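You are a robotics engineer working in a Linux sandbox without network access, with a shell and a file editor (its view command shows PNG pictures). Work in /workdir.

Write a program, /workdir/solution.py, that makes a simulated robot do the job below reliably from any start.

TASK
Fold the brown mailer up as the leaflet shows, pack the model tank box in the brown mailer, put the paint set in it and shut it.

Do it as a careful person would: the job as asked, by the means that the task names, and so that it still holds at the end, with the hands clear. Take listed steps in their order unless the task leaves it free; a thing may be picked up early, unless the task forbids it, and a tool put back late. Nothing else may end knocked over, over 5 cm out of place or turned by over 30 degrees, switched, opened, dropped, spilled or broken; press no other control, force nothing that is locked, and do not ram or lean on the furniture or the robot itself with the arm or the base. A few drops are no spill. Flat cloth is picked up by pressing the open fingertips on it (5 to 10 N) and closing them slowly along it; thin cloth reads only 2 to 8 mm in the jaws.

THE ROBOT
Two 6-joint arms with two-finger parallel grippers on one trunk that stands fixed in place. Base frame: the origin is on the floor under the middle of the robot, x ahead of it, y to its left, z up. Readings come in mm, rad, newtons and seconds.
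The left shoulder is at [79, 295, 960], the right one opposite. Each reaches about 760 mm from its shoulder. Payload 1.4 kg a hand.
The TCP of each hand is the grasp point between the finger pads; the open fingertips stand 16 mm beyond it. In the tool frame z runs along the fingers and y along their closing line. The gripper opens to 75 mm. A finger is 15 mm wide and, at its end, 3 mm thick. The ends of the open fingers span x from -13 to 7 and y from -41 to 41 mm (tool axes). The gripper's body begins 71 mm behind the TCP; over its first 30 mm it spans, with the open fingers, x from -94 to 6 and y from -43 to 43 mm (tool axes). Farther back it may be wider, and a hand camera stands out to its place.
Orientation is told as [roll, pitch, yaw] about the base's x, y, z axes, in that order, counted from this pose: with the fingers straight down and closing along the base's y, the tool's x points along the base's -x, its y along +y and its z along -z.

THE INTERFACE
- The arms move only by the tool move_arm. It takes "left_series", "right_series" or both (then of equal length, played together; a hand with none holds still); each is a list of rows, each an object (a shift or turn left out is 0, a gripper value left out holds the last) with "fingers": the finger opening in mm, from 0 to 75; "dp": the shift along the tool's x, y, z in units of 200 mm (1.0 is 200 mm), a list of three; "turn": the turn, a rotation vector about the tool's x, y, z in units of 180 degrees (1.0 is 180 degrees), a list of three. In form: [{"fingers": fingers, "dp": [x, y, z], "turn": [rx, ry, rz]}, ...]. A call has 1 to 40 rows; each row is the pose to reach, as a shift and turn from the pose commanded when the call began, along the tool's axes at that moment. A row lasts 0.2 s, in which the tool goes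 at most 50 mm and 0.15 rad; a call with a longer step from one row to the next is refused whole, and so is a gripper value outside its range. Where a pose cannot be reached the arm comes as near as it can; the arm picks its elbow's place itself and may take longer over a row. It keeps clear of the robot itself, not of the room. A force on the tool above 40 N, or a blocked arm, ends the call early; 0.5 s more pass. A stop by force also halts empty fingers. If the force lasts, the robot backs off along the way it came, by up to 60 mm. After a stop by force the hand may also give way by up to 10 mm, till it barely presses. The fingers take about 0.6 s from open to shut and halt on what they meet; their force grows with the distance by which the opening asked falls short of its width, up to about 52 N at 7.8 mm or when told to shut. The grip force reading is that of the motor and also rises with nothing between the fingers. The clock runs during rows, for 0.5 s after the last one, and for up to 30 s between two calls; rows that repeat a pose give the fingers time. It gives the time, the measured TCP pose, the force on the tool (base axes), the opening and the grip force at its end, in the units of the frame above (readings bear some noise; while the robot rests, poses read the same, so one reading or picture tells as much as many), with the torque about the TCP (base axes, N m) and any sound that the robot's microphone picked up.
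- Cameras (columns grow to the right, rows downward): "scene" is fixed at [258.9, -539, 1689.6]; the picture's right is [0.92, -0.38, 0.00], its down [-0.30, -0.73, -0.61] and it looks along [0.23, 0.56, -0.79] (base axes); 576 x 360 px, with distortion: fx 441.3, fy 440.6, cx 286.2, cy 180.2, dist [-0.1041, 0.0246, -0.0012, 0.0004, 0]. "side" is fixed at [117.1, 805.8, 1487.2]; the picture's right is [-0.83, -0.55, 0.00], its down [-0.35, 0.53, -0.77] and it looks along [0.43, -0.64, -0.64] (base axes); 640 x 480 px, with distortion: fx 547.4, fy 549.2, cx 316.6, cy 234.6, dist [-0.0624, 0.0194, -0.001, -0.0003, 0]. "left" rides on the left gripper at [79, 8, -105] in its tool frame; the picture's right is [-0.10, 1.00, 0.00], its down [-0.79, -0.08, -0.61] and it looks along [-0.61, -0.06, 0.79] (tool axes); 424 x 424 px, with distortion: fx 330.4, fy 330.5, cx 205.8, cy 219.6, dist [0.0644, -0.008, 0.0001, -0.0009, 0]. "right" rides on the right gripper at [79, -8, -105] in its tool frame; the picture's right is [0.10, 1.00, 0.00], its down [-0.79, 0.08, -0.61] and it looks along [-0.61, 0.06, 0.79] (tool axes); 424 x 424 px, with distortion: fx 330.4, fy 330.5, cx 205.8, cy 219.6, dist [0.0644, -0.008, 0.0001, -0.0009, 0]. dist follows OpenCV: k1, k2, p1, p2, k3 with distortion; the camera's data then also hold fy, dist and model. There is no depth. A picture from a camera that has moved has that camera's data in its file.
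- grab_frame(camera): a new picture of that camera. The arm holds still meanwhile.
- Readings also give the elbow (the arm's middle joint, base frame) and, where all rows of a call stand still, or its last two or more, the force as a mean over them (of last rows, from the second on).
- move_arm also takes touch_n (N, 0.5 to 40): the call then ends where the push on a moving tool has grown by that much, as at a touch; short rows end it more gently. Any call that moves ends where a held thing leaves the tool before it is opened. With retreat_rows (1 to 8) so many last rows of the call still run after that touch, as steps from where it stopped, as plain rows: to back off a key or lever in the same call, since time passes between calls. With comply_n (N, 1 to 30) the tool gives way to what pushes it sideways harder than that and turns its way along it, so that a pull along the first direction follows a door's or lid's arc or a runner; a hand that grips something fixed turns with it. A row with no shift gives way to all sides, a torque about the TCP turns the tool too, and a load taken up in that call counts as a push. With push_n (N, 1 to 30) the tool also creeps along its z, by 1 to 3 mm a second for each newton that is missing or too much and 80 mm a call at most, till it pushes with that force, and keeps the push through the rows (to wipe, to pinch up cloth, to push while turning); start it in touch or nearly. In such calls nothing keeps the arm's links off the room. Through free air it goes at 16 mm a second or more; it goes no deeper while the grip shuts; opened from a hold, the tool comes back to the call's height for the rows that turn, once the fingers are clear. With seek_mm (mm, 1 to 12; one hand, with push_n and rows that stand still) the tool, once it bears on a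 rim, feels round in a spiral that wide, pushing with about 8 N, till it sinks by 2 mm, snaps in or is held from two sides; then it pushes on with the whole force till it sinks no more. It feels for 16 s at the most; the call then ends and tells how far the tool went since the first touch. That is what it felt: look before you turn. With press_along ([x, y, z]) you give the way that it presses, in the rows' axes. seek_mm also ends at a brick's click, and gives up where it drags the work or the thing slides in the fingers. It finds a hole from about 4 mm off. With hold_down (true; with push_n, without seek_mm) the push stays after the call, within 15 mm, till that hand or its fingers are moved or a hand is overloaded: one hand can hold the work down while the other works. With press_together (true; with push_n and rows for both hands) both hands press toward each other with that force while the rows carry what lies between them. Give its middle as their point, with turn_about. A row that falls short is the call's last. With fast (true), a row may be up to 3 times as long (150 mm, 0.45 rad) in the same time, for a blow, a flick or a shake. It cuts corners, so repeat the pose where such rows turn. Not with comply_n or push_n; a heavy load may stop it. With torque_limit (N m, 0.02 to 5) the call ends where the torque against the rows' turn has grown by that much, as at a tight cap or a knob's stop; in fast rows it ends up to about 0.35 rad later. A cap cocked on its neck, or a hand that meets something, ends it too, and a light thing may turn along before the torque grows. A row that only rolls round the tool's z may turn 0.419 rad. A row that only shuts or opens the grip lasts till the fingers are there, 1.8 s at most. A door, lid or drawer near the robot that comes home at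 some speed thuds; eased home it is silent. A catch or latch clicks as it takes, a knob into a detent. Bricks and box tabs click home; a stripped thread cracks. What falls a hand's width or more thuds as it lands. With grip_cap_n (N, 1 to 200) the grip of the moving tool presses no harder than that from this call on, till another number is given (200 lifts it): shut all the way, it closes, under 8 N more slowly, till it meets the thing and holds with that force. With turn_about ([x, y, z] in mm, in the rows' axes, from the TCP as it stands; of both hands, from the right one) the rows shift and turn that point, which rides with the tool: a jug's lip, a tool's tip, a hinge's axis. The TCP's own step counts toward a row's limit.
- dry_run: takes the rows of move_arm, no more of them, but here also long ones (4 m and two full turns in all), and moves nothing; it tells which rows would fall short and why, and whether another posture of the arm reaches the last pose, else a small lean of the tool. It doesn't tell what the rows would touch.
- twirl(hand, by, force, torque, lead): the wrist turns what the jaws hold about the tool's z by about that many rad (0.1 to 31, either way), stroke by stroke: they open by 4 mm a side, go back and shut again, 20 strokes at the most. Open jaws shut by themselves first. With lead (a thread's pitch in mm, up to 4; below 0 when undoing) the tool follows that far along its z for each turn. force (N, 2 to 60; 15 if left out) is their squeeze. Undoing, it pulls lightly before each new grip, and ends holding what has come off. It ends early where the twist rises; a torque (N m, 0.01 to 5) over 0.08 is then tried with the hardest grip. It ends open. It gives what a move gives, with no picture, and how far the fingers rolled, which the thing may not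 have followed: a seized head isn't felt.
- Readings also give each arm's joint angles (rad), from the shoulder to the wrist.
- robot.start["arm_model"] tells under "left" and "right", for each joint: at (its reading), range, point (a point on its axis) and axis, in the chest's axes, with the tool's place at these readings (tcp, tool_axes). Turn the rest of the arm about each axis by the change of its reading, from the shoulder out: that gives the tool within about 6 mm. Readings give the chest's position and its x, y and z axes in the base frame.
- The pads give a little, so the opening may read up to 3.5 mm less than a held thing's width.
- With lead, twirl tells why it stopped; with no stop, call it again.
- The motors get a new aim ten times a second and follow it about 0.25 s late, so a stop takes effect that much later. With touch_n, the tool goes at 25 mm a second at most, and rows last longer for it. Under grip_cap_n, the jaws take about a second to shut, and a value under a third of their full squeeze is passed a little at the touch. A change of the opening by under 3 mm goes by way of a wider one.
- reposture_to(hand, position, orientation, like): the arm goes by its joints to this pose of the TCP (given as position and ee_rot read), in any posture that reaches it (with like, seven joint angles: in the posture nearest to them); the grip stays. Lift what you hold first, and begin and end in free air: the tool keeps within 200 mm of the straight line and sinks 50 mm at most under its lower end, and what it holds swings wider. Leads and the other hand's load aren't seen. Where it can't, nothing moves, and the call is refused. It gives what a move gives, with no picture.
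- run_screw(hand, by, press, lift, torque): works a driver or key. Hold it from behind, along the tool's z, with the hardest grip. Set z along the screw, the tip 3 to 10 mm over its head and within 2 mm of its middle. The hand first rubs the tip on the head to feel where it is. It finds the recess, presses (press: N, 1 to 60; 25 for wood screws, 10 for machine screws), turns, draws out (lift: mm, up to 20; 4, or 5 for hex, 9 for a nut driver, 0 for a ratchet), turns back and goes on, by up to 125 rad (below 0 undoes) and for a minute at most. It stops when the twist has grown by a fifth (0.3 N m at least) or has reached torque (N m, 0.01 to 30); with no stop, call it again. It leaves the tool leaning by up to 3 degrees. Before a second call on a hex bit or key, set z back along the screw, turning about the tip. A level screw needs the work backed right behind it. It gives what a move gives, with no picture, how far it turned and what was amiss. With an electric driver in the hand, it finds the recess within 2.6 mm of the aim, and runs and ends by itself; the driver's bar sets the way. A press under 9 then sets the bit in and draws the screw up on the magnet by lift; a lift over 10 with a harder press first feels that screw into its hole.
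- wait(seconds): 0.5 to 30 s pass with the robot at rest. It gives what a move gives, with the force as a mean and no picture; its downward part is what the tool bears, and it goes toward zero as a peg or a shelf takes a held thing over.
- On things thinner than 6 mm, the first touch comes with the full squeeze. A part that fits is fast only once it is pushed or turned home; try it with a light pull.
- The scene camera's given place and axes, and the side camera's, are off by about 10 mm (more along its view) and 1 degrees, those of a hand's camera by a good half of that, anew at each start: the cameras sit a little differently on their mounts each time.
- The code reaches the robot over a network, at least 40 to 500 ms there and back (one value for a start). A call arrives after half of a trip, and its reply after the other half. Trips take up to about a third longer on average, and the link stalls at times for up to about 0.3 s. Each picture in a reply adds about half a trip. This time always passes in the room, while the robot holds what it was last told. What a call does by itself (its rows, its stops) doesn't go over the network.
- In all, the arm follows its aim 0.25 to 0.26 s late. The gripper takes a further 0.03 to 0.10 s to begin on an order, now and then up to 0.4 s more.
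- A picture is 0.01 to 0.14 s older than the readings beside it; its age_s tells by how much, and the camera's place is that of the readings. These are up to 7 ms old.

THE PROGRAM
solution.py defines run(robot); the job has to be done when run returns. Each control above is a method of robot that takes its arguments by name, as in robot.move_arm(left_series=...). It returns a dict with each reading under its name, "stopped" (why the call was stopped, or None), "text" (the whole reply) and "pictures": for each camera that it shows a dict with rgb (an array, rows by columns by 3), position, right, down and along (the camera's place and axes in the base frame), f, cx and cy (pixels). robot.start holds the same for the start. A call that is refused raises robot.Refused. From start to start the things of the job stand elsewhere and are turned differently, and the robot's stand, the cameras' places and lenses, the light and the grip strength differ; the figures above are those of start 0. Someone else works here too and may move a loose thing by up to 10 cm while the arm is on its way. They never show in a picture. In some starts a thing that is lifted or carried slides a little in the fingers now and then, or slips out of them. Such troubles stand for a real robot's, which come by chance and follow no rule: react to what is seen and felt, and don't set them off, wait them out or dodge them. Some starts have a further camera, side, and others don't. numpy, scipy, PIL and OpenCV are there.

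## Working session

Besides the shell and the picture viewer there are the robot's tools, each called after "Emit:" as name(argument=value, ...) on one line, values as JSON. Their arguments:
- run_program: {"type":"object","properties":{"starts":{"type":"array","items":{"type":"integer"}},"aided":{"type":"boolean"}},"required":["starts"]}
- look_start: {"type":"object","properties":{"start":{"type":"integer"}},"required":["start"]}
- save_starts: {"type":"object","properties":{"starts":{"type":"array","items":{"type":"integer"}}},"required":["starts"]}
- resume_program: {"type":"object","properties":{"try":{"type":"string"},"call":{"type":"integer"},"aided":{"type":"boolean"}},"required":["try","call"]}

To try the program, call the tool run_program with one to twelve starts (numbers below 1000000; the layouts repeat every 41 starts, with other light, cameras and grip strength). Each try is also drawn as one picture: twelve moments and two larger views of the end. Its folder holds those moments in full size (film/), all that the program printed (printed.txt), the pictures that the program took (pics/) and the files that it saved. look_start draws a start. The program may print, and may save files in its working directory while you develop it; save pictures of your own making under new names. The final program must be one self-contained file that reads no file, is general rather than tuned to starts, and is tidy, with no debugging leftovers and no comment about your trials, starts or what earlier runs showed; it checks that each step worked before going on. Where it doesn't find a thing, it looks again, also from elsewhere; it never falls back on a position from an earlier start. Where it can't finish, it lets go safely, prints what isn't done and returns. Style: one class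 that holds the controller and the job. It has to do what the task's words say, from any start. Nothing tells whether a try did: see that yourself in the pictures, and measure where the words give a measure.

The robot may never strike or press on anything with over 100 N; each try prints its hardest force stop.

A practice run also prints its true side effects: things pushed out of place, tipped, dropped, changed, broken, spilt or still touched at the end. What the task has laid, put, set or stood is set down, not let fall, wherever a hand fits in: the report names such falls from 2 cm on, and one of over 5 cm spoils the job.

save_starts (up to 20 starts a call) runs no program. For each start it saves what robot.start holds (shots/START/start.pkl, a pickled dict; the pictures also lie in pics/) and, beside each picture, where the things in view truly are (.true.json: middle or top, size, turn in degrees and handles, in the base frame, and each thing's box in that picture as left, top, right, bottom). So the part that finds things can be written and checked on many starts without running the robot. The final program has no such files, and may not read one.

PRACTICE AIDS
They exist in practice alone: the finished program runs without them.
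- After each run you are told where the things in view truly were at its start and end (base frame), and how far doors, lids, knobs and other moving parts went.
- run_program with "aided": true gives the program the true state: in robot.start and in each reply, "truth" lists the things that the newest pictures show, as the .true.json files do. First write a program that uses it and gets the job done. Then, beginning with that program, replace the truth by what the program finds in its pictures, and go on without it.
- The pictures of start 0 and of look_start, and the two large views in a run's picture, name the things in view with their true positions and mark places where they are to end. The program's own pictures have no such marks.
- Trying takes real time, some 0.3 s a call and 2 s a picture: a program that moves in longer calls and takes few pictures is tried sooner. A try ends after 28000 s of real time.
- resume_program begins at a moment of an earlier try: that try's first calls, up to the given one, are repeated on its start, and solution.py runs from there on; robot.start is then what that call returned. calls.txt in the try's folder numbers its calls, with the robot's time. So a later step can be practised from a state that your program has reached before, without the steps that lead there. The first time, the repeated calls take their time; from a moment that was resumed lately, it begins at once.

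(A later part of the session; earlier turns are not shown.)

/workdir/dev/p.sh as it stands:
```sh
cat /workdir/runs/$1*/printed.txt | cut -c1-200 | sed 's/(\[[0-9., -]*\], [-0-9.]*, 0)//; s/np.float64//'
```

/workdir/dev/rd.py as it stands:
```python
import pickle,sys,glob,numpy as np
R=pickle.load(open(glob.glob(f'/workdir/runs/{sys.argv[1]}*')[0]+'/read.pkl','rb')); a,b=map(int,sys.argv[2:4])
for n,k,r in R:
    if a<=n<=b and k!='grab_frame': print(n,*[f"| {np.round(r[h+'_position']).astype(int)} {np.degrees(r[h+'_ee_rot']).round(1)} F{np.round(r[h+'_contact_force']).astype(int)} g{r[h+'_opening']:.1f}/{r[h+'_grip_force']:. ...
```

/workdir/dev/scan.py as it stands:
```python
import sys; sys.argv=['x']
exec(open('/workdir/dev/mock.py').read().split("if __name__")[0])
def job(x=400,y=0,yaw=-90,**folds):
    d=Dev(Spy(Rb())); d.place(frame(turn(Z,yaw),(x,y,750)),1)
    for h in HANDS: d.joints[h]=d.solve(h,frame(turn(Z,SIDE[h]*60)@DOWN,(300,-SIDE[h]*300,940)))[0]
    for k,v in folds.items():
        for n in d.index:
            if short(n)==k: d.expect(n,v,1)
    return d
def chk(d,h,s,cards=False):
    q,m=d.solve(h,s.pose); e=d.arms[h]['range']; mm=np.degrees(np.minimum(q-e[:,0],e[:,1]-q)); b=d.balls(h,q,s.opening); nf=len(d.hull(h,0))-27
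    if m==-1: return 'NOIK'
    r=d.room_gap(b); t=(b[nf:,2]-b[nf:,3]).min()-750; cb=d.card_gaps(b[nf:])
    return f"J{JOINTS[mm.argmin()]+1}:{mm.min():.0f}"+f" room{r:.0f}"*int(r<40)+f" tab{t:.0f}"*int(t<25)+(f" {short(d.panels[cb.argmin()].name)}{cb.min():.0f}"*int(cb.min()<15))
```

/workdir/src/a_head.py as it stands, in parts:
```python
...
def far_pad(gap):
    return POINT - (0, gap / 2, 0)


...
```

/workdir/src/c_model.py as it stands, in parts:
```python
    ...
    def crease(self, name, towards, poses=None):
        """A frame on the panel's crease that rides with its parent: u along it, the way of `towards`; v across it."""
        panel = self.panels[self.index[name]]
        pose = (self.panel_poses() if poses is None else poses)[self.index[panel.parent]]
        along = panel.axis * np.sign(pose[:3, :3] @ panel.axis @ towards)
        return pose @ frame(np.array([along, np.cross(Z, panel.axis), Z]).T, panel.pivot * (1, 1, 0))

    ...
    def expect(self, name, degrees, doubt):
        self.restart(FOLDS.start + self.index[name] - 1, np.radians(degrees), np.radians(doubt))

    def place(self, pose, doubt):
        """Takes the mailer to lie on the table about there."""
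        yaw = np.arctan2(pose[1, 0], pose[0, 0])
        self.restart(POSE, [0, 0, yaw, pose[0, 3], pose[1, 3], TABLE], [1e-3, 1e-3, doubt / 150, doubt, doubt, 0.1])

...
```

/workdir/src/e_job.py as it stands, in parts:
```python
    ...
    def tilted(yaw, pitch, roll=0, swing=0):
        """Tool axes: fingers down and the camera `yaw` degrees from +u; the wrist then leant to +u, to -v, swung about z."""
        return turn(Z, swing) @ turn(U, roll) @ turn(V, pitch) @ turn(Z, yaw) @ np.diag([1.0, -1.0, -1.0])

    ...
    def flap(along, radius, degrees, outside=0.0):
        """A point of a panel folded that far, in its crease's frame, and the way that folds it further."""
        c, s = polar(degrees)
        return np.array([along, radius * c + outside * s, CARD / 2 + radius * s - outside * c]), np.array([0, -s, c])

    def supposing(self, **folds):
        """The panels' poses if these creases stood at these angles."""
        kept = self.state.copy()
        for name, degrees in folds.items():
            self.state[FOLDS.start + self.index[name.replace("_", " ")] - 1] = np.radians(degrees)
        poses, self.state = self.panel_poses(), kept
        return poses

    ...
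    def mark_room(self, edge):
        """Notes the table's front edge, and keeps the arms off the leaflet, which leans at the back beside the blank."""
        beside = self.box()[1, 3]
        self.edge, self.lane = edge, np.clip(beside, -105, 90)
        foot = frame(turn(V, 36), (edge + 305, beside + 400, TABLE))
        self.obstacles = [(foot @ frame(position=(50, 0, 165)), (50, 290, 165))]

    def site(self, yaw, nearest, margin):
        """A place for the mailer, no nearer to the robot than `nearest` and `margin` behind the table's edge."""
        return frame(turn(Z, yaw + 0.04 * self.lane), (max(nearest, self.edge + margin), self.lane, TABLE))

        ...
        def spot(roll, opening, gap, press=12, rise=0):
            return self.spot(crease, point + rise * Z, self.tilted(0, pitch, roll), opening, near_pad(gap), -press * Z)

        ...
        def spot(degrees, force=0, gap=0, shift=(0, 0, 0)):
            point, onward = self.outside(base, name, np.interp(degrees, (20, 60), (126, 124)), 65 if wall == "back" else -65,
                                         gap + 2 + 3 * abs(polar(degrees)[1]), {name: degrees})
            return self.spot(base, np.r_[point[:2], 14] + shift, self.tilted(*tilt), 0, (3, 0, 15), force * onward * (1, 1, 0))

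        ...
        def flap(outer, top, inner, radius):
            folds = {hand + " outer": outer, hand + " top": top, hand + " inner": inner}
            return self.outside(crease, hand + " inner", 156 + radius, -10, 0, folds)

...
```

Emit:
run_program(starts=[6,32,20], aided=true)

```text
start 6: the program ran to its end; ended at 328 s after 205 calls; force stops 1, the hardest at 40 N; side effects: mailer front is still touched; mailer right side is still touched; mailer right inner is still touched; picture: runs/063_start6/film.png
truly, at the start (base frame, mm): brown mailer middle [359.0, -21.0, 751.0], turned -83.0 degrees; model tank box middle [369.0, 354.0, 760.0], turned -59.0 degrees; brown mailer inside top [363.0, -20.0, 753.0], turned -83.0 degrees; paint set middle [631.0, -86.0, 758.0], turned -169.0 degrees; brown mailer left wall top middle [342.0, 131.0, 751.0], turned to -0.0 degrees (shut 90.0, open 0.0); brown mailer right front ear middle [292.0, -137.0, 751.0], turned to -0.0 degrees (shut 90.0, open 0.0); brown mailer left inner wall middle [338.0, 164.0, 751.0], turned to -0.0 degrees (shut 90.0, open 0.0); brown mailer left outer wall middle [346.0, 97.0, 751.0], turned to 0.0 degrees (shut 90.0, open 0.0); brown mailer right outer wall middle [373.0, -139.0, 751.0], turned to 0.0 degrees (shut 90.0, open 0.0); brown mailer left front ear middle [267.0, 77.0, 751.0], turned to -0.0 degrees (shut 90.0, open 0.0); brown mailer front wall middle [278.0, -30.0, 751.0], turned to 0.0 degrees (shut 90.0, open 0.0); brown mailer right wall top middle [377.0, -173.0, 751.0], turned to -0.0 degrees (shut 90.0, open 0.0); brown mailer right inner wall middle [381.0, -206.0, 751.0], turned to -0.0 degrees (shut 90.0, open 0.0); brown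 mailer left back ear middle [427.0, 95.0, 751.0], turned to 0.0 degrees (shut 90.0, open 0.0); brown mailer right back ear middle [452.0, -119.0, 751.0], turned to 0.0 degrees (shut 90.0, open 0.0); brown mailer back wall middle [441.0, -12.0, 751.0], turned to -0.0 degrees (shut 90.0, open 0.0)
truly, at the end (base frame, mm): brown mailer middle [375.0, -20.0, 752.0], turned -92.0 degrees; model tank box middle [369.0, 354.0, 760.0], turned -59.0 degrees; brown mailer inside top [379.0, -20.0, 753.0], turned -92.0 degrees; paint set middle [667.0, -126.0, 758.0], turned -148.0 degrees; brown mailer right wall top middle [372.0, -104.0, 812.0], turned to 95.5 degrees (shut 90.0, open 0.0); brown mailer right inner wall middle [372.0, -91.0, 784.0], turned to 64.6 degrees (shut 90.0, open 0.0); brown mailer right outer wall middle [372.0, -108.0, 782.0], turned to 90.4 degrees (shut 90.0, open 0.0); brown mailer right front ear middle [343.0, -104.0, 781.0], turned to 89.9 degrees (shut 90.0, open 0.0); brown mailer front wall middle [323.0, -18.0, 782.0], turned to 90.2 degrees (shut 90.0, open 0.0); brown mailer right back ear middle [402.0, -106.0, 782.0], turned to 90.0 degrees (shut 90.0, open 0.0); brown mailer left front ear middle [327.0, 89.0, 781.0], turned to 0.0 degrees (shut 90.0, open 0.0); brown mailer right lid wing middle [426.0, -121.0, 863.0], turned to 5.6 degrees (shut 90.0, open 0.0); brown mailer left outer wall middle [379.0, 99.0, 752.0], turned to 0.9 degrees (shut 90.0, open 0.0); brown mailer back wall middle [428.0, -22.0, 782.0], turned to 86.7 degrees (shut 90.0, open 0.0); brown mailer lid middle [432.0, -22.0, 862.0], turned to 1.1 degrees (shut 90.0, open 0.0); brown mailer left wall top middle [380.0, 133.0, 752.0], turned to -0.3 degrees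 (shut 90.0, open 0.0)
truly, parts that move: brown mailer left wall top turns from 90 (shut) to 0 (open) degrees: -0 at the start, -0.4 to 1.4 on the way, -0.3 at the end; brown mailer right front ear turns from 90 (shut) to 0 (open) degrees: -0 at the start, -1.3 to 166.4 on the way, 89.9 at the end; brown mailer left inner wall turns from 90 (shut) to 0 (open) degrees: -0 at the start, -0.1 to 0.6 on the way, 0.3 at the end; brown mailer left outer wall turns from 90 (shut) to 0 (open) degrees: 0 at the start, 0 to 3 on the way, 0.9 at the end; brown mailer right outer wall turns from 90 (shut) to 0 (open) degrees: 0 at the start, -0.9 to 90.4 on the way, 90.4 at the end; brown mailer left front ear turns from 90 (shut) to 0 (open) degrees: -0 at the start, -0 to 0.1 on the way, 0 at the end; brown mailer front wall turns from 90 (shut) to 0 (open) degrees: 0 at the start, 0 to 130.1 on the way, 90.2 at the end; brown mailer right wall top turns from 90 (shut) to 0 (open) degrees: -0 at the start, -0 to 95.5 on the way, 95.5 at the end
0,2) F(2,-1,2) g0.0/38 back=81 rbe=112
[160 t250] stroke_ea:921.5 r(148,39,36) m(-0,1,2) F(1,3,-4) g0.0/38 rbe=57
[162 t258] LOOK fold_ears y=-24
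[165 t264] stroke_ea:916.1 r(120,30,13) m(-0,-1,-2) F(1,-2,2) g0.0/39 
[169 t270] stroke_ea:918.8 r(47,46,17) m(2,4,2) F(1,-2,2) g0.0/38 back=74 rbe=172
[171 t273] stroke_ea:921.5 r(131,20,37) m(0,-0,2) F(-1,1,1) g0.0/38 rbe=90
[174 t277] stroke_ea:916.1 r(123,-72,16) m(-0,-3,-0) F(0,-0,3) g0.0/38 
[178 t285] stroke_ea:918.11 r(53,-32,16) m(8,9,0) F(3,6,-0) g0.0/38 rfe=166
[180 t288] stroke_ea:921.5 r(132,-19,36) m(0,-0,-0) F(-1,2,-2) g0.0/38 rfe=89
[182 t290] LOOK sides 
== checkpoint earsr call 182
[185 t300] nudge_bac:868.3 r(63,50,113) m(1,11,3) F(0,7,-1) g0.0/40 back=93 lid=2 tuck=-3
[187 t302] nudge_bac:868.5 r(150,84,109) m(1,-1,-1) F(-3,-5,1) g0.0/39 back=86
[189 t308] LOOK sides 
[192 t315] roll_side:943.1 r(229,-12,5) m(-2,-4,-1) F(0,0,2) g0.2/37 l(35,-52,12) m(1,-1,1) F(-2,2,-3) g1.9/52 back=85 lo=3 yaw=-93 tilt=3
[196 t318] roll_side:945.1 r(208,-8,6) m(2,0,0) F(3,1,-0) g0.2/37 y=-22
[198 t320] roll_side:946.1 l(39,-53,7) m(5,-2,2) F(5,-1,12) g1.9/52 lo=1 ro=4 rt=2 ri=2 y=-20 tilt=0
[200 t323] roll_side:953.3 r(117,-8,105) m(1,0,-0) F(2,0,-3) g0.2/37 ro=68 rt=7 ri=6
[202 t325] roll_side:953.6 r(82,-8,65) m(1,0,3) F(0,0,3) g70.1/0 ro=90 rt=82 ri=11
  TXT 203 stopped in row 7 (right hand): the force on the tool passed its limit at 40 N (the readings are from after the stop); the commanded pose is now the measured one
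TROUBLE a move was cut short: stopped in row 7 (right hand): the force on the tool passed its limit at 40 N (the readings are from after the stop); the commanded pose is now the measured one
  File "solution.py", line 1070, in script
    front(d); wing(d); back(d); sides(d)
                                ~~~~~^^^
  File "solution.py", line 1064, in sides
    d.roll_side(h); d.look(h); d.save('side'+h[0]); d.drop_front(OTHER[h]); d.park(OTHER[h])
    ~~~~~~~~~~~^^^
  File "solution.py", line 955, in roll_side
    self.move(pace=10, rest=2, **{hand: [spot(point, gap=min(70, -0.5 - point[1])) for point in down]
    ~~~~~~~~~^^^^^^^^^^^^^^^^^^^^^^^^^^^^^^^^^^^^^^^^^^^^^^^^^^^^^^^^^^^^^^^^^^^^^^^^^^^^^^^^^^^^^^^^
                                  + [spot((10, -10, 28), gap=gap) for gap in (16, 12)]})
                                  ^^^^^^^^^^^^^^^^^^^^^^^^^^^^^^^^^^^^^^^^^^^^^^^^^^^^^^

[205 t327] at trouble front=90 back=87 rfe=90 rbe=90 ro=90 rt=96 ri=65 rw=6 x=375 y=-20 yaw=-92
real s 611

start 32: the program ran to its end; ended at 184 s after 123 calls; force stops 1, the hardest at 40 N; side effects: mailer right front ear is still touched; mailer left inner is still touched; mailer right dust is still touched; picture: runs/063_start32/film.png
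truly, at the start (base frame, mm): brown mailer middle [367.0, -10.0, 751.0], turned -92.0 degrees; model tank box middle [440.0, 268.0, 760.0], turned -35.0 degrees; paint set middle [568.0, -231.0, 758.0], turned -57.0 degrees; brown mailer right inner wall middle [359.0, -196.0, 751.0], turned to -0.0 degrees (shut 90.0, open 0.0); brown mailer left inner wall middle [375.0, 176.0, 751.0], turned to -0.0 degrees (shut 90.0, open 0.0); brown mailer right wall top middle [360.0, -163.0, 751.0], turned to -0.0 degrees (shut 90.0, open 0.0); brown mailer left wall top middle [373.0, 143.0, 751.0], turned to -0.0 degrees (shut 90.0, open 0.0); brown mailer right outer wall middle [361.0, -129.0, 751.0], turned to -0.0 degrees (shut 90.0, open 0.0); brown mailer right front ear middle [281.0, -114.0, 751.0], turned to -0.0 degrees (shut 90.0, open 0.0); brown mailer left front ear middle [291.0, 101.0, 751.0], turned to -0.0 degrees (shut 90.0, open 0.0); brown mailer left outer wall middle [372.0, 109.0, 751.0], turned to -0.0 degrees (shut 90.0, open 0.0); brown mailer right back ear middle [442.0, -121.0, 751.0], turned to 0.0 degrees (shut 90.0, open 0.0)
truly, at the end (base frame, mm): brown mailer middle [295.0, 30.0, 752.0], turned -132.0 degrees; model tank box middle [440.0, 268.0, 760.0], turned -35.0 degrees; brown mailer inside top [298.0, 27.0, 754.0], turned -132.0 degrees; paint set middle [569.0, -231.0, 758.0], turned -57.0 degrees; brown mailer left wall top middle [397.0, 144.0, 752.0], turned to 0.0 degrees (shut 90.0, open 0.0); brown mailer left inner wall middle [419.0, 169.0, 752.0], turned to 0.2 degrees (shut 90.0, open 0.0); brown mailer left outer wall middle [374.0, 119.0, 752.0], turned to -0.5 degrees (shut 90.0, open 0.0); brown mailer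 right back ear middle [275.0, -96.0, 776.0], turned to 1.4 degrees (shut 90.0, open 0.0); brown mailer right lid wing middle [315.0, -121.0, 843.0], turned to 3.6 degrees (shut 90.0, open 0.0); brown mailer left front ear middle [319.0, 153.0, 778.0], turned to 0.1 degrees (shut 90.0, open 0.0); brown mailer left back ear middle [418.0, 64.0, 776.0], turned to -0.1 degrees (shut 90.0, open 0.0); brown mailer back wall middle [347.0, -17.0, 777.0], turned to 53.0 degrees (shut 90.0, open 0.0); brown mailer lid middle [382.0, -48.0, 843.0], turned to 1.3 degrees (shut 90.0, open 0.0); brown mailer right outer wall middle [216.0, -59.0, 752.0], turned to -0.3 degrees (shut 90.0, open 0.0); brown mailer right wall top middle [194.0, -84.0, 751.0], turned to 0.2 degrees (shut 90.0, open 0.0); brown mailer left lid wing middle [448.0, 26.0, 843.0], turned to -0.6 degrees (shut 90.0, open 0.0)
truly, parts that move: brown mailer right inner wall turns from 90 (shut) to 0 (open) degrees: -0 at the start, -0 to -0 on the way, 0 at the end; brown mailer left inner wall turns from 90 (shut) to 0 (open) degrees: -0 at the start, -0 to 0.8 on the way, 0.2 at the end; brown mailer right wall top turns from 90 (shut) to 0 (open) degrees: -0 at the start, -0.1 to 0.2 on the way, 0.2 at the end; brown mailer left wall top turns from 90 (shut) to 0 (open) degrees: -0 at the start, -0.1 to 2.4 on the way, 0 at the end; brown mailer right outer wall turns from 90 (shut) to 0 (open) degrees: -0 at the start, -0.9 to 1.2 on the way, -0.3 at the end; brown mailer right front ear turns from 90 (shut) to 0 (open) degrees: -0 at the start, -0 to -0 on the way, -0 at the end; brown mailer left front ear turns from 90 (shut) to 0 (open) degrees: -0 at the start, -0 to 0.1 on the way, 0.1 at the end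; brown mailer left outer wall turns from 90 (shut) to 0 (open) degrees: -0 at the start, -0.5 to 3 on the way, -0.5 at the end
bias [-2.7  7.1]
[23 t34] LOOK bring x=384 y=-12 yaw=-92
== checkpoint placed call 24
[34 t49] rest front=6 x=390
[44 t61] rest front=14 x=392
[52 t73] rest front=26
== checkpoint pried call 52
[71 t103] LOOK front front=66 x=369 y=-16 yaw=-101
== checkpoint front call 72
[85 t121] LOOK wing front=90 x=364 y=-18
[88 t128] take_wing:812.1 r(134,177,25) m(0,0,-0) F(1,-1,1) g44.6/0 l(37,-52,16) m(2,-1,4) F(-2,-1,5) g2.1/57 lbe=2 lo=3 lt=2 tilt=5
[90 t130] take_wing:814.3 r(98,179,32) m(2,2,0) F(0,-0,-2) g44.6/0 
[92 t131] take_wing:815.1 l(35,-54,8) m(2,-3,2) F(2,-1,12) g1.9/57 front=94 back=2 lo=1 rw=5 tilt=3
[94 t134] take_wing:816.2 r(106,178,17) m(-0,1,0) F(-2,-2,2) g8.1/3 rw=14
[99 t140]  front=66 back=0 rw=28 tilt=0
[104 t150] lift_back:828.9 r(109,38,123) m(6,6,-0) F(2,4,1) g4.9/15 back=74 lid=13 rw=34 x=357 y=-20 yaw=-106 tilt=2
[106 t154] lift_back:829.4 r(113,131,86) m(4,-4,-9) F(0,-1,-0) g2.7/11 back=42 lid=2 rw=11 x=361 y=-18 yaw=-103 tilt=0
[109 t157] lift_back:831.1 r(154,136,103) m(2,1,-4) F(-2,-2,1) g29.9/0 back=34 lid=1 rw=2
[112 t163] LOOK wing 
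== checkpoint lifted call 112
[118 t176] press_bac:848.3 r(72,172,51) m(10,10,4) F(5,-3,3) g0.0/42 lo=3 rw=-7 x=363 tilt=6
[120 t180] press_bac:849.6 r(67,40,97) m(6,-2,-14) F(0,5,-1) g0.0/42 back=93 lid=3 lbe=-0 lt=-0 rw=4 x=352 y=-16 yaw=-106 tilt=3
  TXT 121 stopped in row 13 (right hand): the force on the tool passed its limit at 40 N (the readings are from after the stop); the commanded pose is now the measured one
TROUBLE a move was cut short: stopped in row 13 (right hand): the force on the tool passed its limit at 40 N (the readings are from after the stop); the commanded pose is now the measured one
  File "solution.py", line 1070, in script
    front(d); wing(d); back(d); sides(d)
                       ~~~~^^^
  File "solution.py", line 1057, in back
    d.press_back(17); d.look('right'); d.save('back')
    ~~~~~~~~~~~~^^^^
  File "solution.py", line 853, in press_back
    self.move(pace=10, right=[self.behind_lid(*row, inward=1.5) for row in down])
    ~~~~~~~~~^^^^^^^^^^^^^^^^^^^^^^^^^^^^^^^^^^^^^^^^^^^^^^^^^^^^^^^^^^^^^^^^^^^^

[123 t184] at trouble back=53 rw=4 x=295 y=30 yaw=-132
real s 300

start 20: the program ran to its end; ended at 471 s after 292 calls; force stops 0; side effects: none; picture: runs/063_start20/film.png
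truly, at the start (base frame, mm): brown mailer middle [353.0, 33.0, 751.0], turned -95.0 degrees; model tank box middle [427.0, 425.0, 760.0], turned -105.0 degrees; brown mailer inside top [357.0, 32.0, 753.0], turned -95.0 degrees; paint set middle [647.0, -105.0, 758.0], turned 141.0 degrees; brown mailer right inner wall middle [336.0, -152.0, 751.0], turned to -0.0 degrees (shut 90.0, open 0.0); brown mailer right wall top middle [339.0, -119.0, 751.0], turned to -0.0 degrees (shut 90.0, open 0.0); brown mailer left inner wall middle [371.0, 218.0, 751.0], turned to -0.0 degrees (shut 90.0, open 0.0); brown mailer right outer wall middle [342.0, -86.0, 751.0], turned to -0.0 degrees (shut 90.0, open 0.0); brown mailer left wall top middle [368.0, 185.0, 751.0], turned to -0.0 degrees (shut 90.0, open 0.0); brown mailer right front ear middle [263.0, -67.0, 751.0], turned to -0.0 degrees (shut 90.0, open 0.0); brown mailer left front ear middle [283.0, 147.0, 751.0], turned to -0.0 degrees (shut 90.0, open 0.0); brown mailer right back ear middle [423.0, -82.0, 751.0], turned to 0.0 degrees (shut 90.0, open 0.0); brown mailer left outer wall middle [365.0, 151.0, 751.0], turned to -0.0 degrees (shut 90.0, open 0.0)
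truly, at the end (base frame, mm): brown mailer middle [385.0, 37.0, 751.0], turned -91.0 degrees; model tank box middle [427.0, 425.0, 760.0], turned -105.0 degrees; brown mailer inside top [389.0, 36.0, 753.0], turned -91.0 degrees; paint set middle [650.0, -126.0, 758.0], turned 153.0 degrees; brown mailer left inner wall middle [387.0, 142.0, 818.0], turned to 70.6 degrees (shut 90.0, open 0.0); brown mailer left wall top middle [388.0, 167.0, 800.0], turned to 32.3 degrees (shut 90.0, open 0.0); brown mailer left front ear middle [344.0, 122.0, 787.0], turned to 89.5 degrees (shut 90.0, open 0.0); brown mailer left outer wall middle [387.0, 146.0, 774.0], turned to 47.1 degrees (shut 90.0, open 0.0); brown mailer left back ear middle [427.0, 122.0, 786.0], turned to 86.5 degrees (shut 90.0, open 0.0); brown mailer left lid wing middle [475.0, 134.0, 856.0], turned to -0.6 degrees (shut 90.0, open 0.0); brown mailer front wall middle [322.0, 38.0, 779.0], turned to 66.3 degrees (shut 90.0, open 0.0); brown mailer lid middle [473.0, 35.0, 856.0], turned to 0.2 degrees (shut 90.0, open 0.0); brown mailer back wall middle [447.0, 35.0, 780.0], turned to 70.6 degrees (shut 90.0, open 0.0); brown mailer tuck flap middle [499.0, 34.0, 928.0], turned to -1.1 degrees (shut 90.0, open 0.0); brown mailer right front ear middle [341.0, -48.0, 787.0], turned to 88.6 degrees (shut 90.0, open 0.0); brown mailer right inner wall middle [383.0, -66.0, 817.0], turned to 55.6 degrees (shut 90.0, open 0.0)
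truly, parts that move: brown mailer right inner wall turns from 90 (shut) to 0 (open) degrees: -0 at the start, -0 to 96.5 on the way, 55.6 at the end; brown mailer right wall top turns from 90 (shut) to 0 (open) degrees: -0 at the start, -0 to 94.8 on the way, 48.8 at the end; brown mailer left inner wall turns from 90 (shut) to 0 (open) degrees: -0 at the start, -0 to 124.3 on the way, 70.6 at the end; brown mailer right outer wall turns from 90 (shut) to 0 (open) degrees: -0 at the start, -1 to 90.4 on the way, 47.4 at the end; brown mailer left wall top turns from 90 (shut) to 0 (open) degrees: -0 at the start, -0.4 to 65.4 on the way, 32.3 at the end; brown mailer right front ear turns from 90 (shut) to 0 (open) degrees: -0 at the start, -1.1 to 166.7 on the way, 88.6 at the end; brown mailer left front ear turns from 90 (shut) to 0 (open) degrees: -0 at the start, -1.1 to 167.1 on the way, 89.5 at the end; brown mailer right back ear turns from 90 (shut) to 0 (open) degrees: 0 at the start, -38.8 to 170.9 on the way, 88.2 at the end

[196 t319] roll_side:953.6 r(82,-8,64) m(2,-0,1) F(0,0,3) g70.2/0 ro=90 rt=86 ri=11
[198 t321] roll_side:955.3 r(76,-2,36) m(-5,6,16) F(-0,-2,12) g19.1/9 back=85 rbe=92 rt=95 ri=66
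[200 t323] roll_side:955.5 r(77,-3,37) m(-9,5,8) F(3,-2,3) g14.6/20 rbe=89 rt=79 ri=90
[202 t325] roll_side:957.1 r(77,-3,37) m(-8,5,8) F(4,-3,6) g13.1/50 rt=74 ri=96
[205 t329] roll_side:959.1 r(78,1,23) m(-7,9,16) F(2,-3,10) g15.3/7 
[210 t338] LOOK sides ro=51 rt=49 ri=56
== checkpoint sider call 210
[228 t368] LOOK sides back=77 ro=47 y=28
== checkpoint heldl call 228
[231 t378] stroke_ea:916.1 l(121,86,13) m(2,-1,-1) F(1,-1,2) g0.0/37 
[235 t384] stroke_ea:918.9 l(75,21,16) m(-0,1,1) F(2,-1,2) g0.0/36 lbe=113
[237 t386] stroke_ea:921.5 l(148,39,34) m(0,-1,-0) F(-1,-0,-3) g0.0/37 lbe=57
[239 t394] LOOK fold_ears back=76
[242 t399] stroke_ea:916.1 l(122,29,13) m(2,-4,-3) F(1,-1,2) g0.0/39 
[246 t405] stroke_ea:918.8 l(46,45,17) m(1,2,2) F(2,-3,2) g0.0/39 back=71 lbe=172
[248 t408] stroke_ea:921.5 l(132,24,36) m(1,2,1) F(-1,0,-0) g0.0/39 lbe=91
[251 t412] stroke_ea:916.1 l(125,-71,15) m(1,-2,-1) F(0,-0,1) g0.0/39 
[255 t420] stroke_ea:918.11 l(52,-32,16) m(8,9,0) F(3,5,1) g0.0/39 lfe=167
[257 t423] stroke_ea:921.5 l(132,-19,35) m(0,-0,-1) F(-1,0,-2) g0.0/39 lfe=90
[259 t425] LOOK sides 
== checkpoint earsl call 259
[262 t432] roll_side:943.1 l(228,-14,5) m(-2,-5,-0) F(1,-1,2) g0.0/39 r(34,-51,34) m(-2,0,0) F(-2,3,-2) g2.3/36 front=88 yaw=-91 tilt=4
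[265 t434] roll_side:945.1 l(205,-10,6) m(-1,-1,0) F(2,2,-2) g0.0/39 y=26
[267 t436] roll_side:946.1 r(40,-54,28) m(6,-3,-1) F(8,-5,13) g2.3/35 front=91 lo=3 lt=1 x=373 y=19 tilt=0
[269 t439] roll_side:953.3 l(119,-8,106) m(2,0,1) F(2,1,-3) g0.0/40 lo=64 lt=7 li=7
[271 t441] roll_side:953.6 l(78,-7,66) m(-3,1,3) F(1,-1,4) g69.5/0 lbe=96 lo=90 lt=65 li=33
  TXT 272 stopped in row 7 (left hand): the held thing left the tool; the commanded pose is now the measured one
[274 t445] roll_side:955.3 l(72,-1,35) m(-9,7,15) F(-1,-1,12) g18.7/10 lbe=89 lt=50 li=112 x=375
  TXT 275 stopped in row 5 (left hand): the held thing left the tool; the commanded pose is now the measured one
[277 t447] roll_side:955.5 l(76,-1,35) m(-10,7,7) F(0,-2,0) g13.3/17 lt=46 li=122
[279 t449] roll_side:957.1 l(78,-2,35) m(-7,6,6) F(-0,-1,2) g8.6/51 back=69 lt=54 li=124 y=21
[282 t454] roll_side:959.1 l(74,2,24) m(-11,10,18) F(0,-2,11) g17.8/6 lt=46 li=120
[287 t462] LOOK sides lbe=86 lo=47 lt=32 li=71 y=26
== checkpoint sidel call 287
  reposture 292
real s 996
```

```bash
cd /workdir; sh dev/p.sh 063_start6 | sed -n 14,36p; sh dev/p.sh 063_start20 | sed -n 1,62p; python dev/rd.py 063_start32 112 122; python dev/rd.py 063_start6 201 204
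```

```text
[97 t145] take_wing:816.2 r(108,178,16) m(2,1,-1) F(1,-2,3) g3.8/8 front=91 back=-0 rw=24 tilt=0
[103 t152]  front=66 rw=26
  TXT 107 the left forearm leant on something, up to 4 N
[108 t162] lift_back:828.9 r(109,37,124) m(6,4,0) F(2,5,1) g4.8/17 back=74 lid=12 lo=2 rw=39 x=359 yaw=-103 tilt=2
[110 t167] lift_back:829.4 r(113,133,88) m(4,-1,-8) F(1,-1,-1) g2.7/12 back=42 lid=2 lo=1 rw=12 x=363 y=-22 yaw=-101 tilt=0
[113 t169] lift_back:831.1 r(154,134,105) m(2,-1,-1) F(-2,-3,0) g29.6/0 back=35 rw=8
[116 t175] LOOK wing 
== checkpoint lifted call 116
[122 t189] press_bac:848.3 r(63,161,49) m(1,-0,2) F(-0,-2,2) g0.0/38 back=36 lo=2 rw=11 tilt=4
[124 t194] press_bac:849.6 r(65,41,100) m(4,-0,-11) F(3,3,1) g0.0/38 back=91 lbe=1 rw=8 x=352 yaw=-104
[126 t197] press_bac:853.6 r(66,-9,37) m(4,-28,10) F(6,4,22) g0.0/37 back=142 lbe=-9 lo=0 rbe=-9 x=349 tilt=0
[128 t198] press_bac:855.1 r(66,-13,32) m(4,-30,9) F(5,3,24) g0.0/37 back=147 lbe=-21 rbe=-21
[130 t200] press_bac:855.1 r(66,-14,29) m(5,-32,5) F(5,2,27) g0.0/37 back=150 lbe=-31 rbe=-31
[132 t201] press_bac:855.1 r(67,-17,25) m(5,-34,1) F(4,2,26) g0.0/38 back=154 lbe=-43 rbe=-43
[134 t204] press_bac:858.6 r(62,74,74) m(1,-0,-1) F(0,-4,2) g0.0/38 back=86 lid=0 lbe=-23 rbe=-23 rw=6
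[136 t206] press_bac:858.7 r(150,86,82) m(0,-1,-0) F(-2,-3,1) g0.0/38 
[139 t215] LOOK back 
== checkpoint back call 139
[151 t231] LOOK sides front=90 back=83 x=374 yaw=-91
== checkpoint heldr call 151
[154 t241] stroke_ea:916.1 r(119,90,15) m(2,1,1) F(3,-2,2) g0.0/37 
[158 t247] stroke_ea:918.9 r(73,19,16) m(-2,0,2) F(2,-1,2) g0.0/38 back=81 rbe=112
[160 t250] stroke_ea:921.5 r(148,39,36) m(-0,1,2) F(1,3,-4) g0.0/38 rbe=57
bias [0.8 2.4]
[24 t39] LOOK bring x=376 y=33 yaw=-93
== checkpoint placed call 25
[34 t53] rest front=7 x=382
[44 t65] rest front=12 x=390
[53 t78] rest front=22
== checkpoint pried call 53
[73 t109] LOOK front front=66 x=365 y=36
== checkpoint front call 74
[88 t130] LOOK wing front=89 x=361 y=31 yaw=-99
[91 t137] take_wing:812.1 r(135,176,25) m(1,-0,-1) F(1,-5,4) g45.2/0 l(36,-51,13) m(2,0,1) F(-1,-1,4) g2.2/51 lbe=2 lo=3 x=363 tilt=4
[93 t140] take_wing:814.3 r(99,178,29) m(2,1,-3) F(0,0,-1) g45.2/0 rw=2
[95 t141] take_wing:815.1 l(36,-52,7) m(2,-1,2) F(3,-2,11) g2.2/51 front=92 back=3 lo=1 rw=6 tilt=2
[97 t144] take_wing:816.2 r(108,179,15) m(1,2,-2) F(1,-1,1) g9.7/0 rw=8
[102 t150]  front=66 back=0 rw=28 tilt=0
[107 t160] lift_back:828.9 r(111,37,123) m(8,4,-1) F(2,4,-1) g4.5/17 back=74 lid=13 rw=35 x=359 yaw=-102 tilt=2
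[109 t164] lift_back:829.4 r(114,130,85) m(5,-4,-10) F(1,-1,-1) g2.8/13 back=43 lid=1 rw=11 x=362 y=33 yaw=-100 tilt=0
[112 t167] lift_back:831.1 r(155,135,104) m(3,1,-3) F(-2,-1,-2) g29.6/0 back=35 rw=2
[115 t174] LOOK wing 
== checkpoint lifted call 115
[121 t188] press_bac:848.3 r(72,171,51) m(10,10,3) F(6,-4,3) g0.0/36 lo=3 lt=2 rw=-4 x=365 tilt=5
[123 t192] press_bac:849.6 r(67,38,96) m(6,-3,-15) F(-0,4,-1) g0.0/36 back=93 lid=3 lbe=-0 lo=1 lt=-0 rw=3 x=352 yaw=-103 tilt=1
[125 t195] press_bac:853.6 r(65,-10,36) m(3,-29,10) F(5,3,21) g0.0/36 back=142 lid=2 lbe=-8 rbe=-8 x=348
[127 t196] press_bac:855.1 r(66,-15,31) m(4,-32,8) F(4,3,23) g0.0/36 back=146 lbe=-19 rbe=-19
[129 t198] press_bac:855.1 r(67,-18,27) m(5,-35,4) F(3,2,22) g0.0/36 back=150 lbe=-28 rbe=-28
[131 t199] press_bac:855.1 r(67,-19,25) m(6,-36,1) F(1,3,26) g0.0/36 back=152 lbe=-39 rbe=-39
[133 t202] press_bac:858.6 r(63,75,74) m(1,0,-1) F(-0,-3,0) g0.0/36 back=85 lbe=-19 rbe=-19
[135 t204] press_bac:858.7 r(151,86,80) m(1,-0,-2) F(0,-0,-1) g0.0/36 
[138 t214] LOOK back 
== checkpoint back call 138
[148 t228] LOOK sides front=90 back=83 x=373 yaw=-89
== checkpoint heldr call 148
[151 t237] stroke_ea:916.1 r(120,87,14) m(2,1,0) F(2,-3,2) g0.3/35 
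[154 t242] stroke_ea:918.9 r(73,21,17) m(-2,2,3) F(1,-2,1) g0.3/35 back=80 rbe=111
[156 t245] stroke_ea:921.5 r(148,38,35) m(-0,0,0) F(-1,1,-2) g0.3/35 rbe=56
[158 t254] LOOK fold_ears 
[161 t260] stroke_ea:916.1 r(121,31,14) m(-0,-1,-1) F(-0,-2,2) g0.0/39 
[164 t265] stroke_ea:918.8 r(46,46,18) m(1,4,2) F(1,-3,2) g0.0/40 back=73 rbe=171
[166 t268] stroke_ea:921.5 r(132,20,37) m(1,-0,1) F(-1,2,-3) g0.0/40 rbe=89
[169 t272] stroke_ea:916.1 r(126,-72,13) m(2,-3,-3) F(2,-2,1) g0.0/39 
[173 t280] stroke_ea:918.11 r(53,-32,16) m(8,9,-0) F(2,5,-0) g0.0/39 rfe=167 y=31
[175 t283] stroke_ea:921.5 r(133,-18,36) m(2,1,1) F(-1,1,-1) g0.0/39 rfe=89
[177 t285] LOOK sides 
== checkpoint earsr call 177
[180 t294] nudge_bac:868.3 r(63,50,112) m(1,10,1) F(1,6,-0) g0.0/40 back=93 tuck=-2
[182 t297] nudge_bac:868.5 r(151,84,108) m(1,-0,-2) F(-2,-6,1) g0.0/39 back=85
[184 t303] LOOK sides 
[187 t310] roll_side:943.1 r(230,-13,3) m(0,-5,-3) F(-0,-2,3) g0.0/37 l(36,-51,12) m(2,0,1) F(-0,0,-0) g2.0/51 lo=3 tilt=3
[190 t312] roll_side:945.1 r(211,-7,5) m(5,1,-1) F(3,1,-1) g0.0/38 x=375 y=33
[192 t313] roll_side:946.1 l(38,-52,8) m(4,-1,2) F(6,-3,15) g2.0/52 back=83 lo=1 ro=4 rt=2 ri=2 tilt=0
[194 t316] roll_side:953.3 r(117,-8,106) m(1,0,1) F(2,-1,-1) g0.0/38 ro=68 rt=7 ri=6
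[196 t319] roll_side:953.6 r(82,-8,64) m(2,-0,1) F(0,0,3) g70.2/0 ro=90 rt=86 ri=11
[198 t321] roll_side:955.3 r(76,-2,36) m(-5,6,16) F(-0,-2,12) g19.1/9 back=85 rbe=92 rt=95 ri=66
[200 t323] roll_side:955.5 r(77,-3,37) m(-9,5,8) F(3,-2,3) g14.6/20 rbe=89 rt=79 ri=90
[202 t325] roll_side:957.1 r(77,-3,37) m(-8,5,8) F(4,-3,6) g13.1/50 rt=74 ri=96
[205 t329] roll_side:959.1 r(78,1,23) m(-7,9,16) F(2,-3,10) g15.3/7 
[210 t338] LOOK sides ro=51 rt=49 ri=56
== checkpoint sider call 210
[228 t368] LOOK sides back=77 ro=47 y=28
== checkpoint heldl call 228
[231 t378] stroke_ea:916.1 l(121,86,13) m(2,-1,-1) F(1,-1,2) g0.0/37 
[235 t384] stroke_ea:918.9 l(75,21,16) m(-0,1,1) F(2,-1,2) g0.0/36 lbe=113
113 | [403 147 791] [   2.2  -42.4 -105.1] F[-1 -1  1] g74.8/0 | [ 314 -136  872] [-7.7 -9.8 77.7] F[-1  0  1] g75.0/0
114 | [403 148 771] [   2.3  -42.7 -105. ] F[-1  0  6] g74.8/0 | [ 314 -136  872] [-7.7 -9.8 77.7] F[ 0 -1  2] g75.0/0
115 | [402 149 770] [   1.8  -42.2 -104.7] F[ 0  0 10] g74.8/0 | [ 314 -136  872] [-7.7 -9.8 77.7] F[0 0 1] g75.0/0
116 | [402 149 770] [   1.8  -42.2 -104.7] F[-1  0  9] g74.8/0 | [ 482 -219  842] [ 63.6   1.4 -14.8] F[0 0 1] g0.0/42
117 | [402 149 770] [   1.6  -42.2 -104.4] F[-1 -1  8] g74.8/0 | [ 509 -147  813] [ 63.8   1.  -15.9] F[-4 -4  3] g0.0/42
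119 | [400 149 770] [   1.7  -42.3 -105.1] F[ 0  0 10] g74.8/0 | [ 382 -108  858] [ 60.8   2.5 -15.1] F[ 5 -1 -1] g0.0/42
121 | [400 146 773] [   1.9  -43.7 -105.4] F[0 1 1] g74.8/0 | [ 333 -104  771] [ 31.    8.1 -14.1] F[0 0 0] g0.0/0
201 | [320  24 770] [ -2.1 -33.5 -88.6] F[-2  4 11] g1.9/52 | [ 355 -108  827] [ -0.7 -22.2  -0.4] F[0 0 3] g70.1/0
203 | [321  23 772] [ -2.  -33.9 -88.6] F[0 0 0] g1.9/52 | [ 359 -103  801] [ -1.3 -23.2   0.5] F[-1  0 -1] g18.7/3
```

```bash
cd /workdir; cat > dev/s20.py <<'E'
exec(open('/workdir/dev/scan.py').read())
for lane,edge in ((-105,175),(0,175),(90,175),(0,340)):
    d=job(400,lane,-90,front=66); d.mark_room(edge); d.place(d.site(-100,358,60),1); print(lane,edge)
    for back in (100,115,130,142):
      for wing in (-8,):
        poses=d.supposing(back=back,lid=8); d.expect('back',back,1); d.expect('lid',8,1)
        print(' ',back,wing,[chk(d,'right',d.spot(d.crease("right wing", -U - Z, poses) if back<120 else d.crease("right wing", U - Z, poses), d.flap(-12, 33, wing, 1.5)[0], d.tilted(0,p,wing-90),0,far_pad(3))) for p in (-20,-28,-36,-44,-52)])
E
python dev/s20.py; sh dev/p.sh 045 | tail -22
```

```text
-105 175
  100 -8 ['J7:5', 'J7:19', 'J7:28', 'J7:35', 'J4:36']
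  115 -8 ['J7:5', 'J4:17', 'J4:15', 'J4:14', 'J4:15']
  130 -8 ['J4:4 room-1', 'J4:-3 room-4', 'J4:-6 room-0', 'J4:-6 room5', 'J4:-4 room11']
  142 -8 ['J4:-9 room-35', 'J5:-59 room-35', 'J5:-130 room-35 tab-35 rt-0', 'J5:-157 room-35 tab-81', 'NOIK']
0 175
  100 -8 ['J6:25', 'J4:33', 'J4:36', 'J4:39', 'J4:42']
  115 -8 ['J4:14 room37', 'J4:15', 'J4:17', 'J4:20', 'J4:24']
  130 -8 ['J4:0 room-17', 'J4:-1 room-17', 'J4:1 room-6', 'J4:4 room3', 'J4:8 room11']
  142 -8 ['J5:-35 room-35', 'J5:-31 room-35', 'J5:-19 room-35', 'J4:-3 room-35', 'J4:1 room-35']
90 175
  100 -8 ['J6:34', 'J4:41', 'J4:45', 'J4:49', 'J4:54']
  115 -8 ['J4:23', 'J4:25', 'J4:28', 'J4:32', 'J4:37']
  130 -8 ['J4:12 room7', 'J4:13 room-3', 'J4:15 room-4', 'J4:19 room3', 'J4:24 room12']
  142 -8 ['J5:-11 room-21', 'J5:-3 room-35', 'J5:7 room-35', 'J4:13 room-35', 'J4:18 room-35']
0 340
  100 -8 ['J6:25', 'J6:34', 'J6:44', 'J4:48', 'J4:51']
  115 -8 ['J4:24', 'J4:24', 'J4:25', 'J4:28', 'J4:31']
  130 -8 ['J4:10 room22', 'J4:8 room13', 'J4:9 room10', 'J4:11 room11', 'J4:14 room15']
  142 -8 ['J5:-11 room-4', 'J5:-9 room-18', 'J5:-3 room-30', 'J4:3 room-35', 'J4:6 room-35']
      right tip [102.9 125.9  94.7] miss [ 1.7 -1.5 -7.3] rot [-1.2 -0.5 -1. ] F [-0.4  3.2 -2.9] op 2.9 15.0
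[222 t312] up ([399.0, -14.0, 756.0], -99.0, 3) front=75.3 back=71.8 lid=8.0 lo=2.7 li=5.4 lw=11.3 rw=45.1
      right tip [101.6  42.4 129.4] miss [2.1 6.8 4. ] rot [ 0.   1.4 -2.2] F [-0.9  5.  -1.3] op 4.2 16.9
[224 t314] down  front=75.3 back=39.2 lid=5.5 tuck=-1.2 lo=0.9 li=5.4 lw=11.3 rw=42.5
[227 t316] free  front=75.3 back=30.3 lo=0.9 li=5.4 lw=11.3 rfe=-0.8 rw=22.3
== checkpoint b1 call 227
[229 t318]   front=75.3 back=30.3 lo=0.9 li=5.4 lw=11.3 rfe=-0.8 rw=22.3
     hold left tip [157.1  -0.    2.7] miss [ 1.1 -0.  -1.4] rot [ 0.1 -0.2 -0. ] F [ 0.7  1.9 11.2] op 75.0 0.0
== checkpoint b2 call 232
[235 t330] behind  back=30.6 tuck=-1.2 li=5.4 lw=11.3 rw=24.5
     rod 45 right tip [ 77.1 132.1  75.4] miss [ 0.1 -0.6 -2.9] rot [-0.2 -0.1 -0.1] F [-0.   6.6 -2.3] op 0.0 0.1
[238 t332]  ([400.0, -14.0, 762.0], -99.0, 5) back=40.8 lid=0.8 tuck=-1.2 lo=2.0 li=5.4 lw=11.3 rw=28.3
     rod 74 right tip [ 78.8  81.2 107.6] miss [ 1.8  3.2 -2.4] rot [ 1.  -0.4 -0.5] F [ 0.6  5.7 -1.3] op 0.0 0.0
[241 t335]  ([397.0, -13.0, 770.0], -100.0, 8) back=67.9 lid=1.4 lo=2.4 li=5.4 lw=11.3 rw=24.0
     rod 104 right tip [ 85.8  38.7 110.1] miss [ 8.8 17.2  1. ] rot [ 3.2 -0.7 -2.4] F [ 4.2  5.7 -0.2] op 0.0 0.1
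[244 t337]  ([384.0, -14.0, 767.0], -105.0, 7) back=85.6 lid=1.3 lo=2.7 li=3.9 lw=-13.4 rw=23.5
     rod 133 right tip [ 77.3 -22.3  78. ] miss [ 0.3  5.1 -2.6] rot [ 0.9 -0.6 -0.8] F [0.6 2.5 0.9] op 0.0 0.0
[247 t339]   back=126.2 lid=2.4 lbe=-1.0 lt=-2.1 li=2.0 lw=-8.0 rfe=-0.8 rw=22.8
[249 t344] free  front=75.1 back=59.6 lid=1.1 tuck=-1.1 lbe=-1.0 lt=-2.0 li=2.0 lw=-8.0 rw=22.8
[253 t353]   lbe=-1.0 lt=-1.4 li=4.6 rfe=-0.8 ri=12.2 rw=22.8
== checkpoint b3 call 253
real s 128
```

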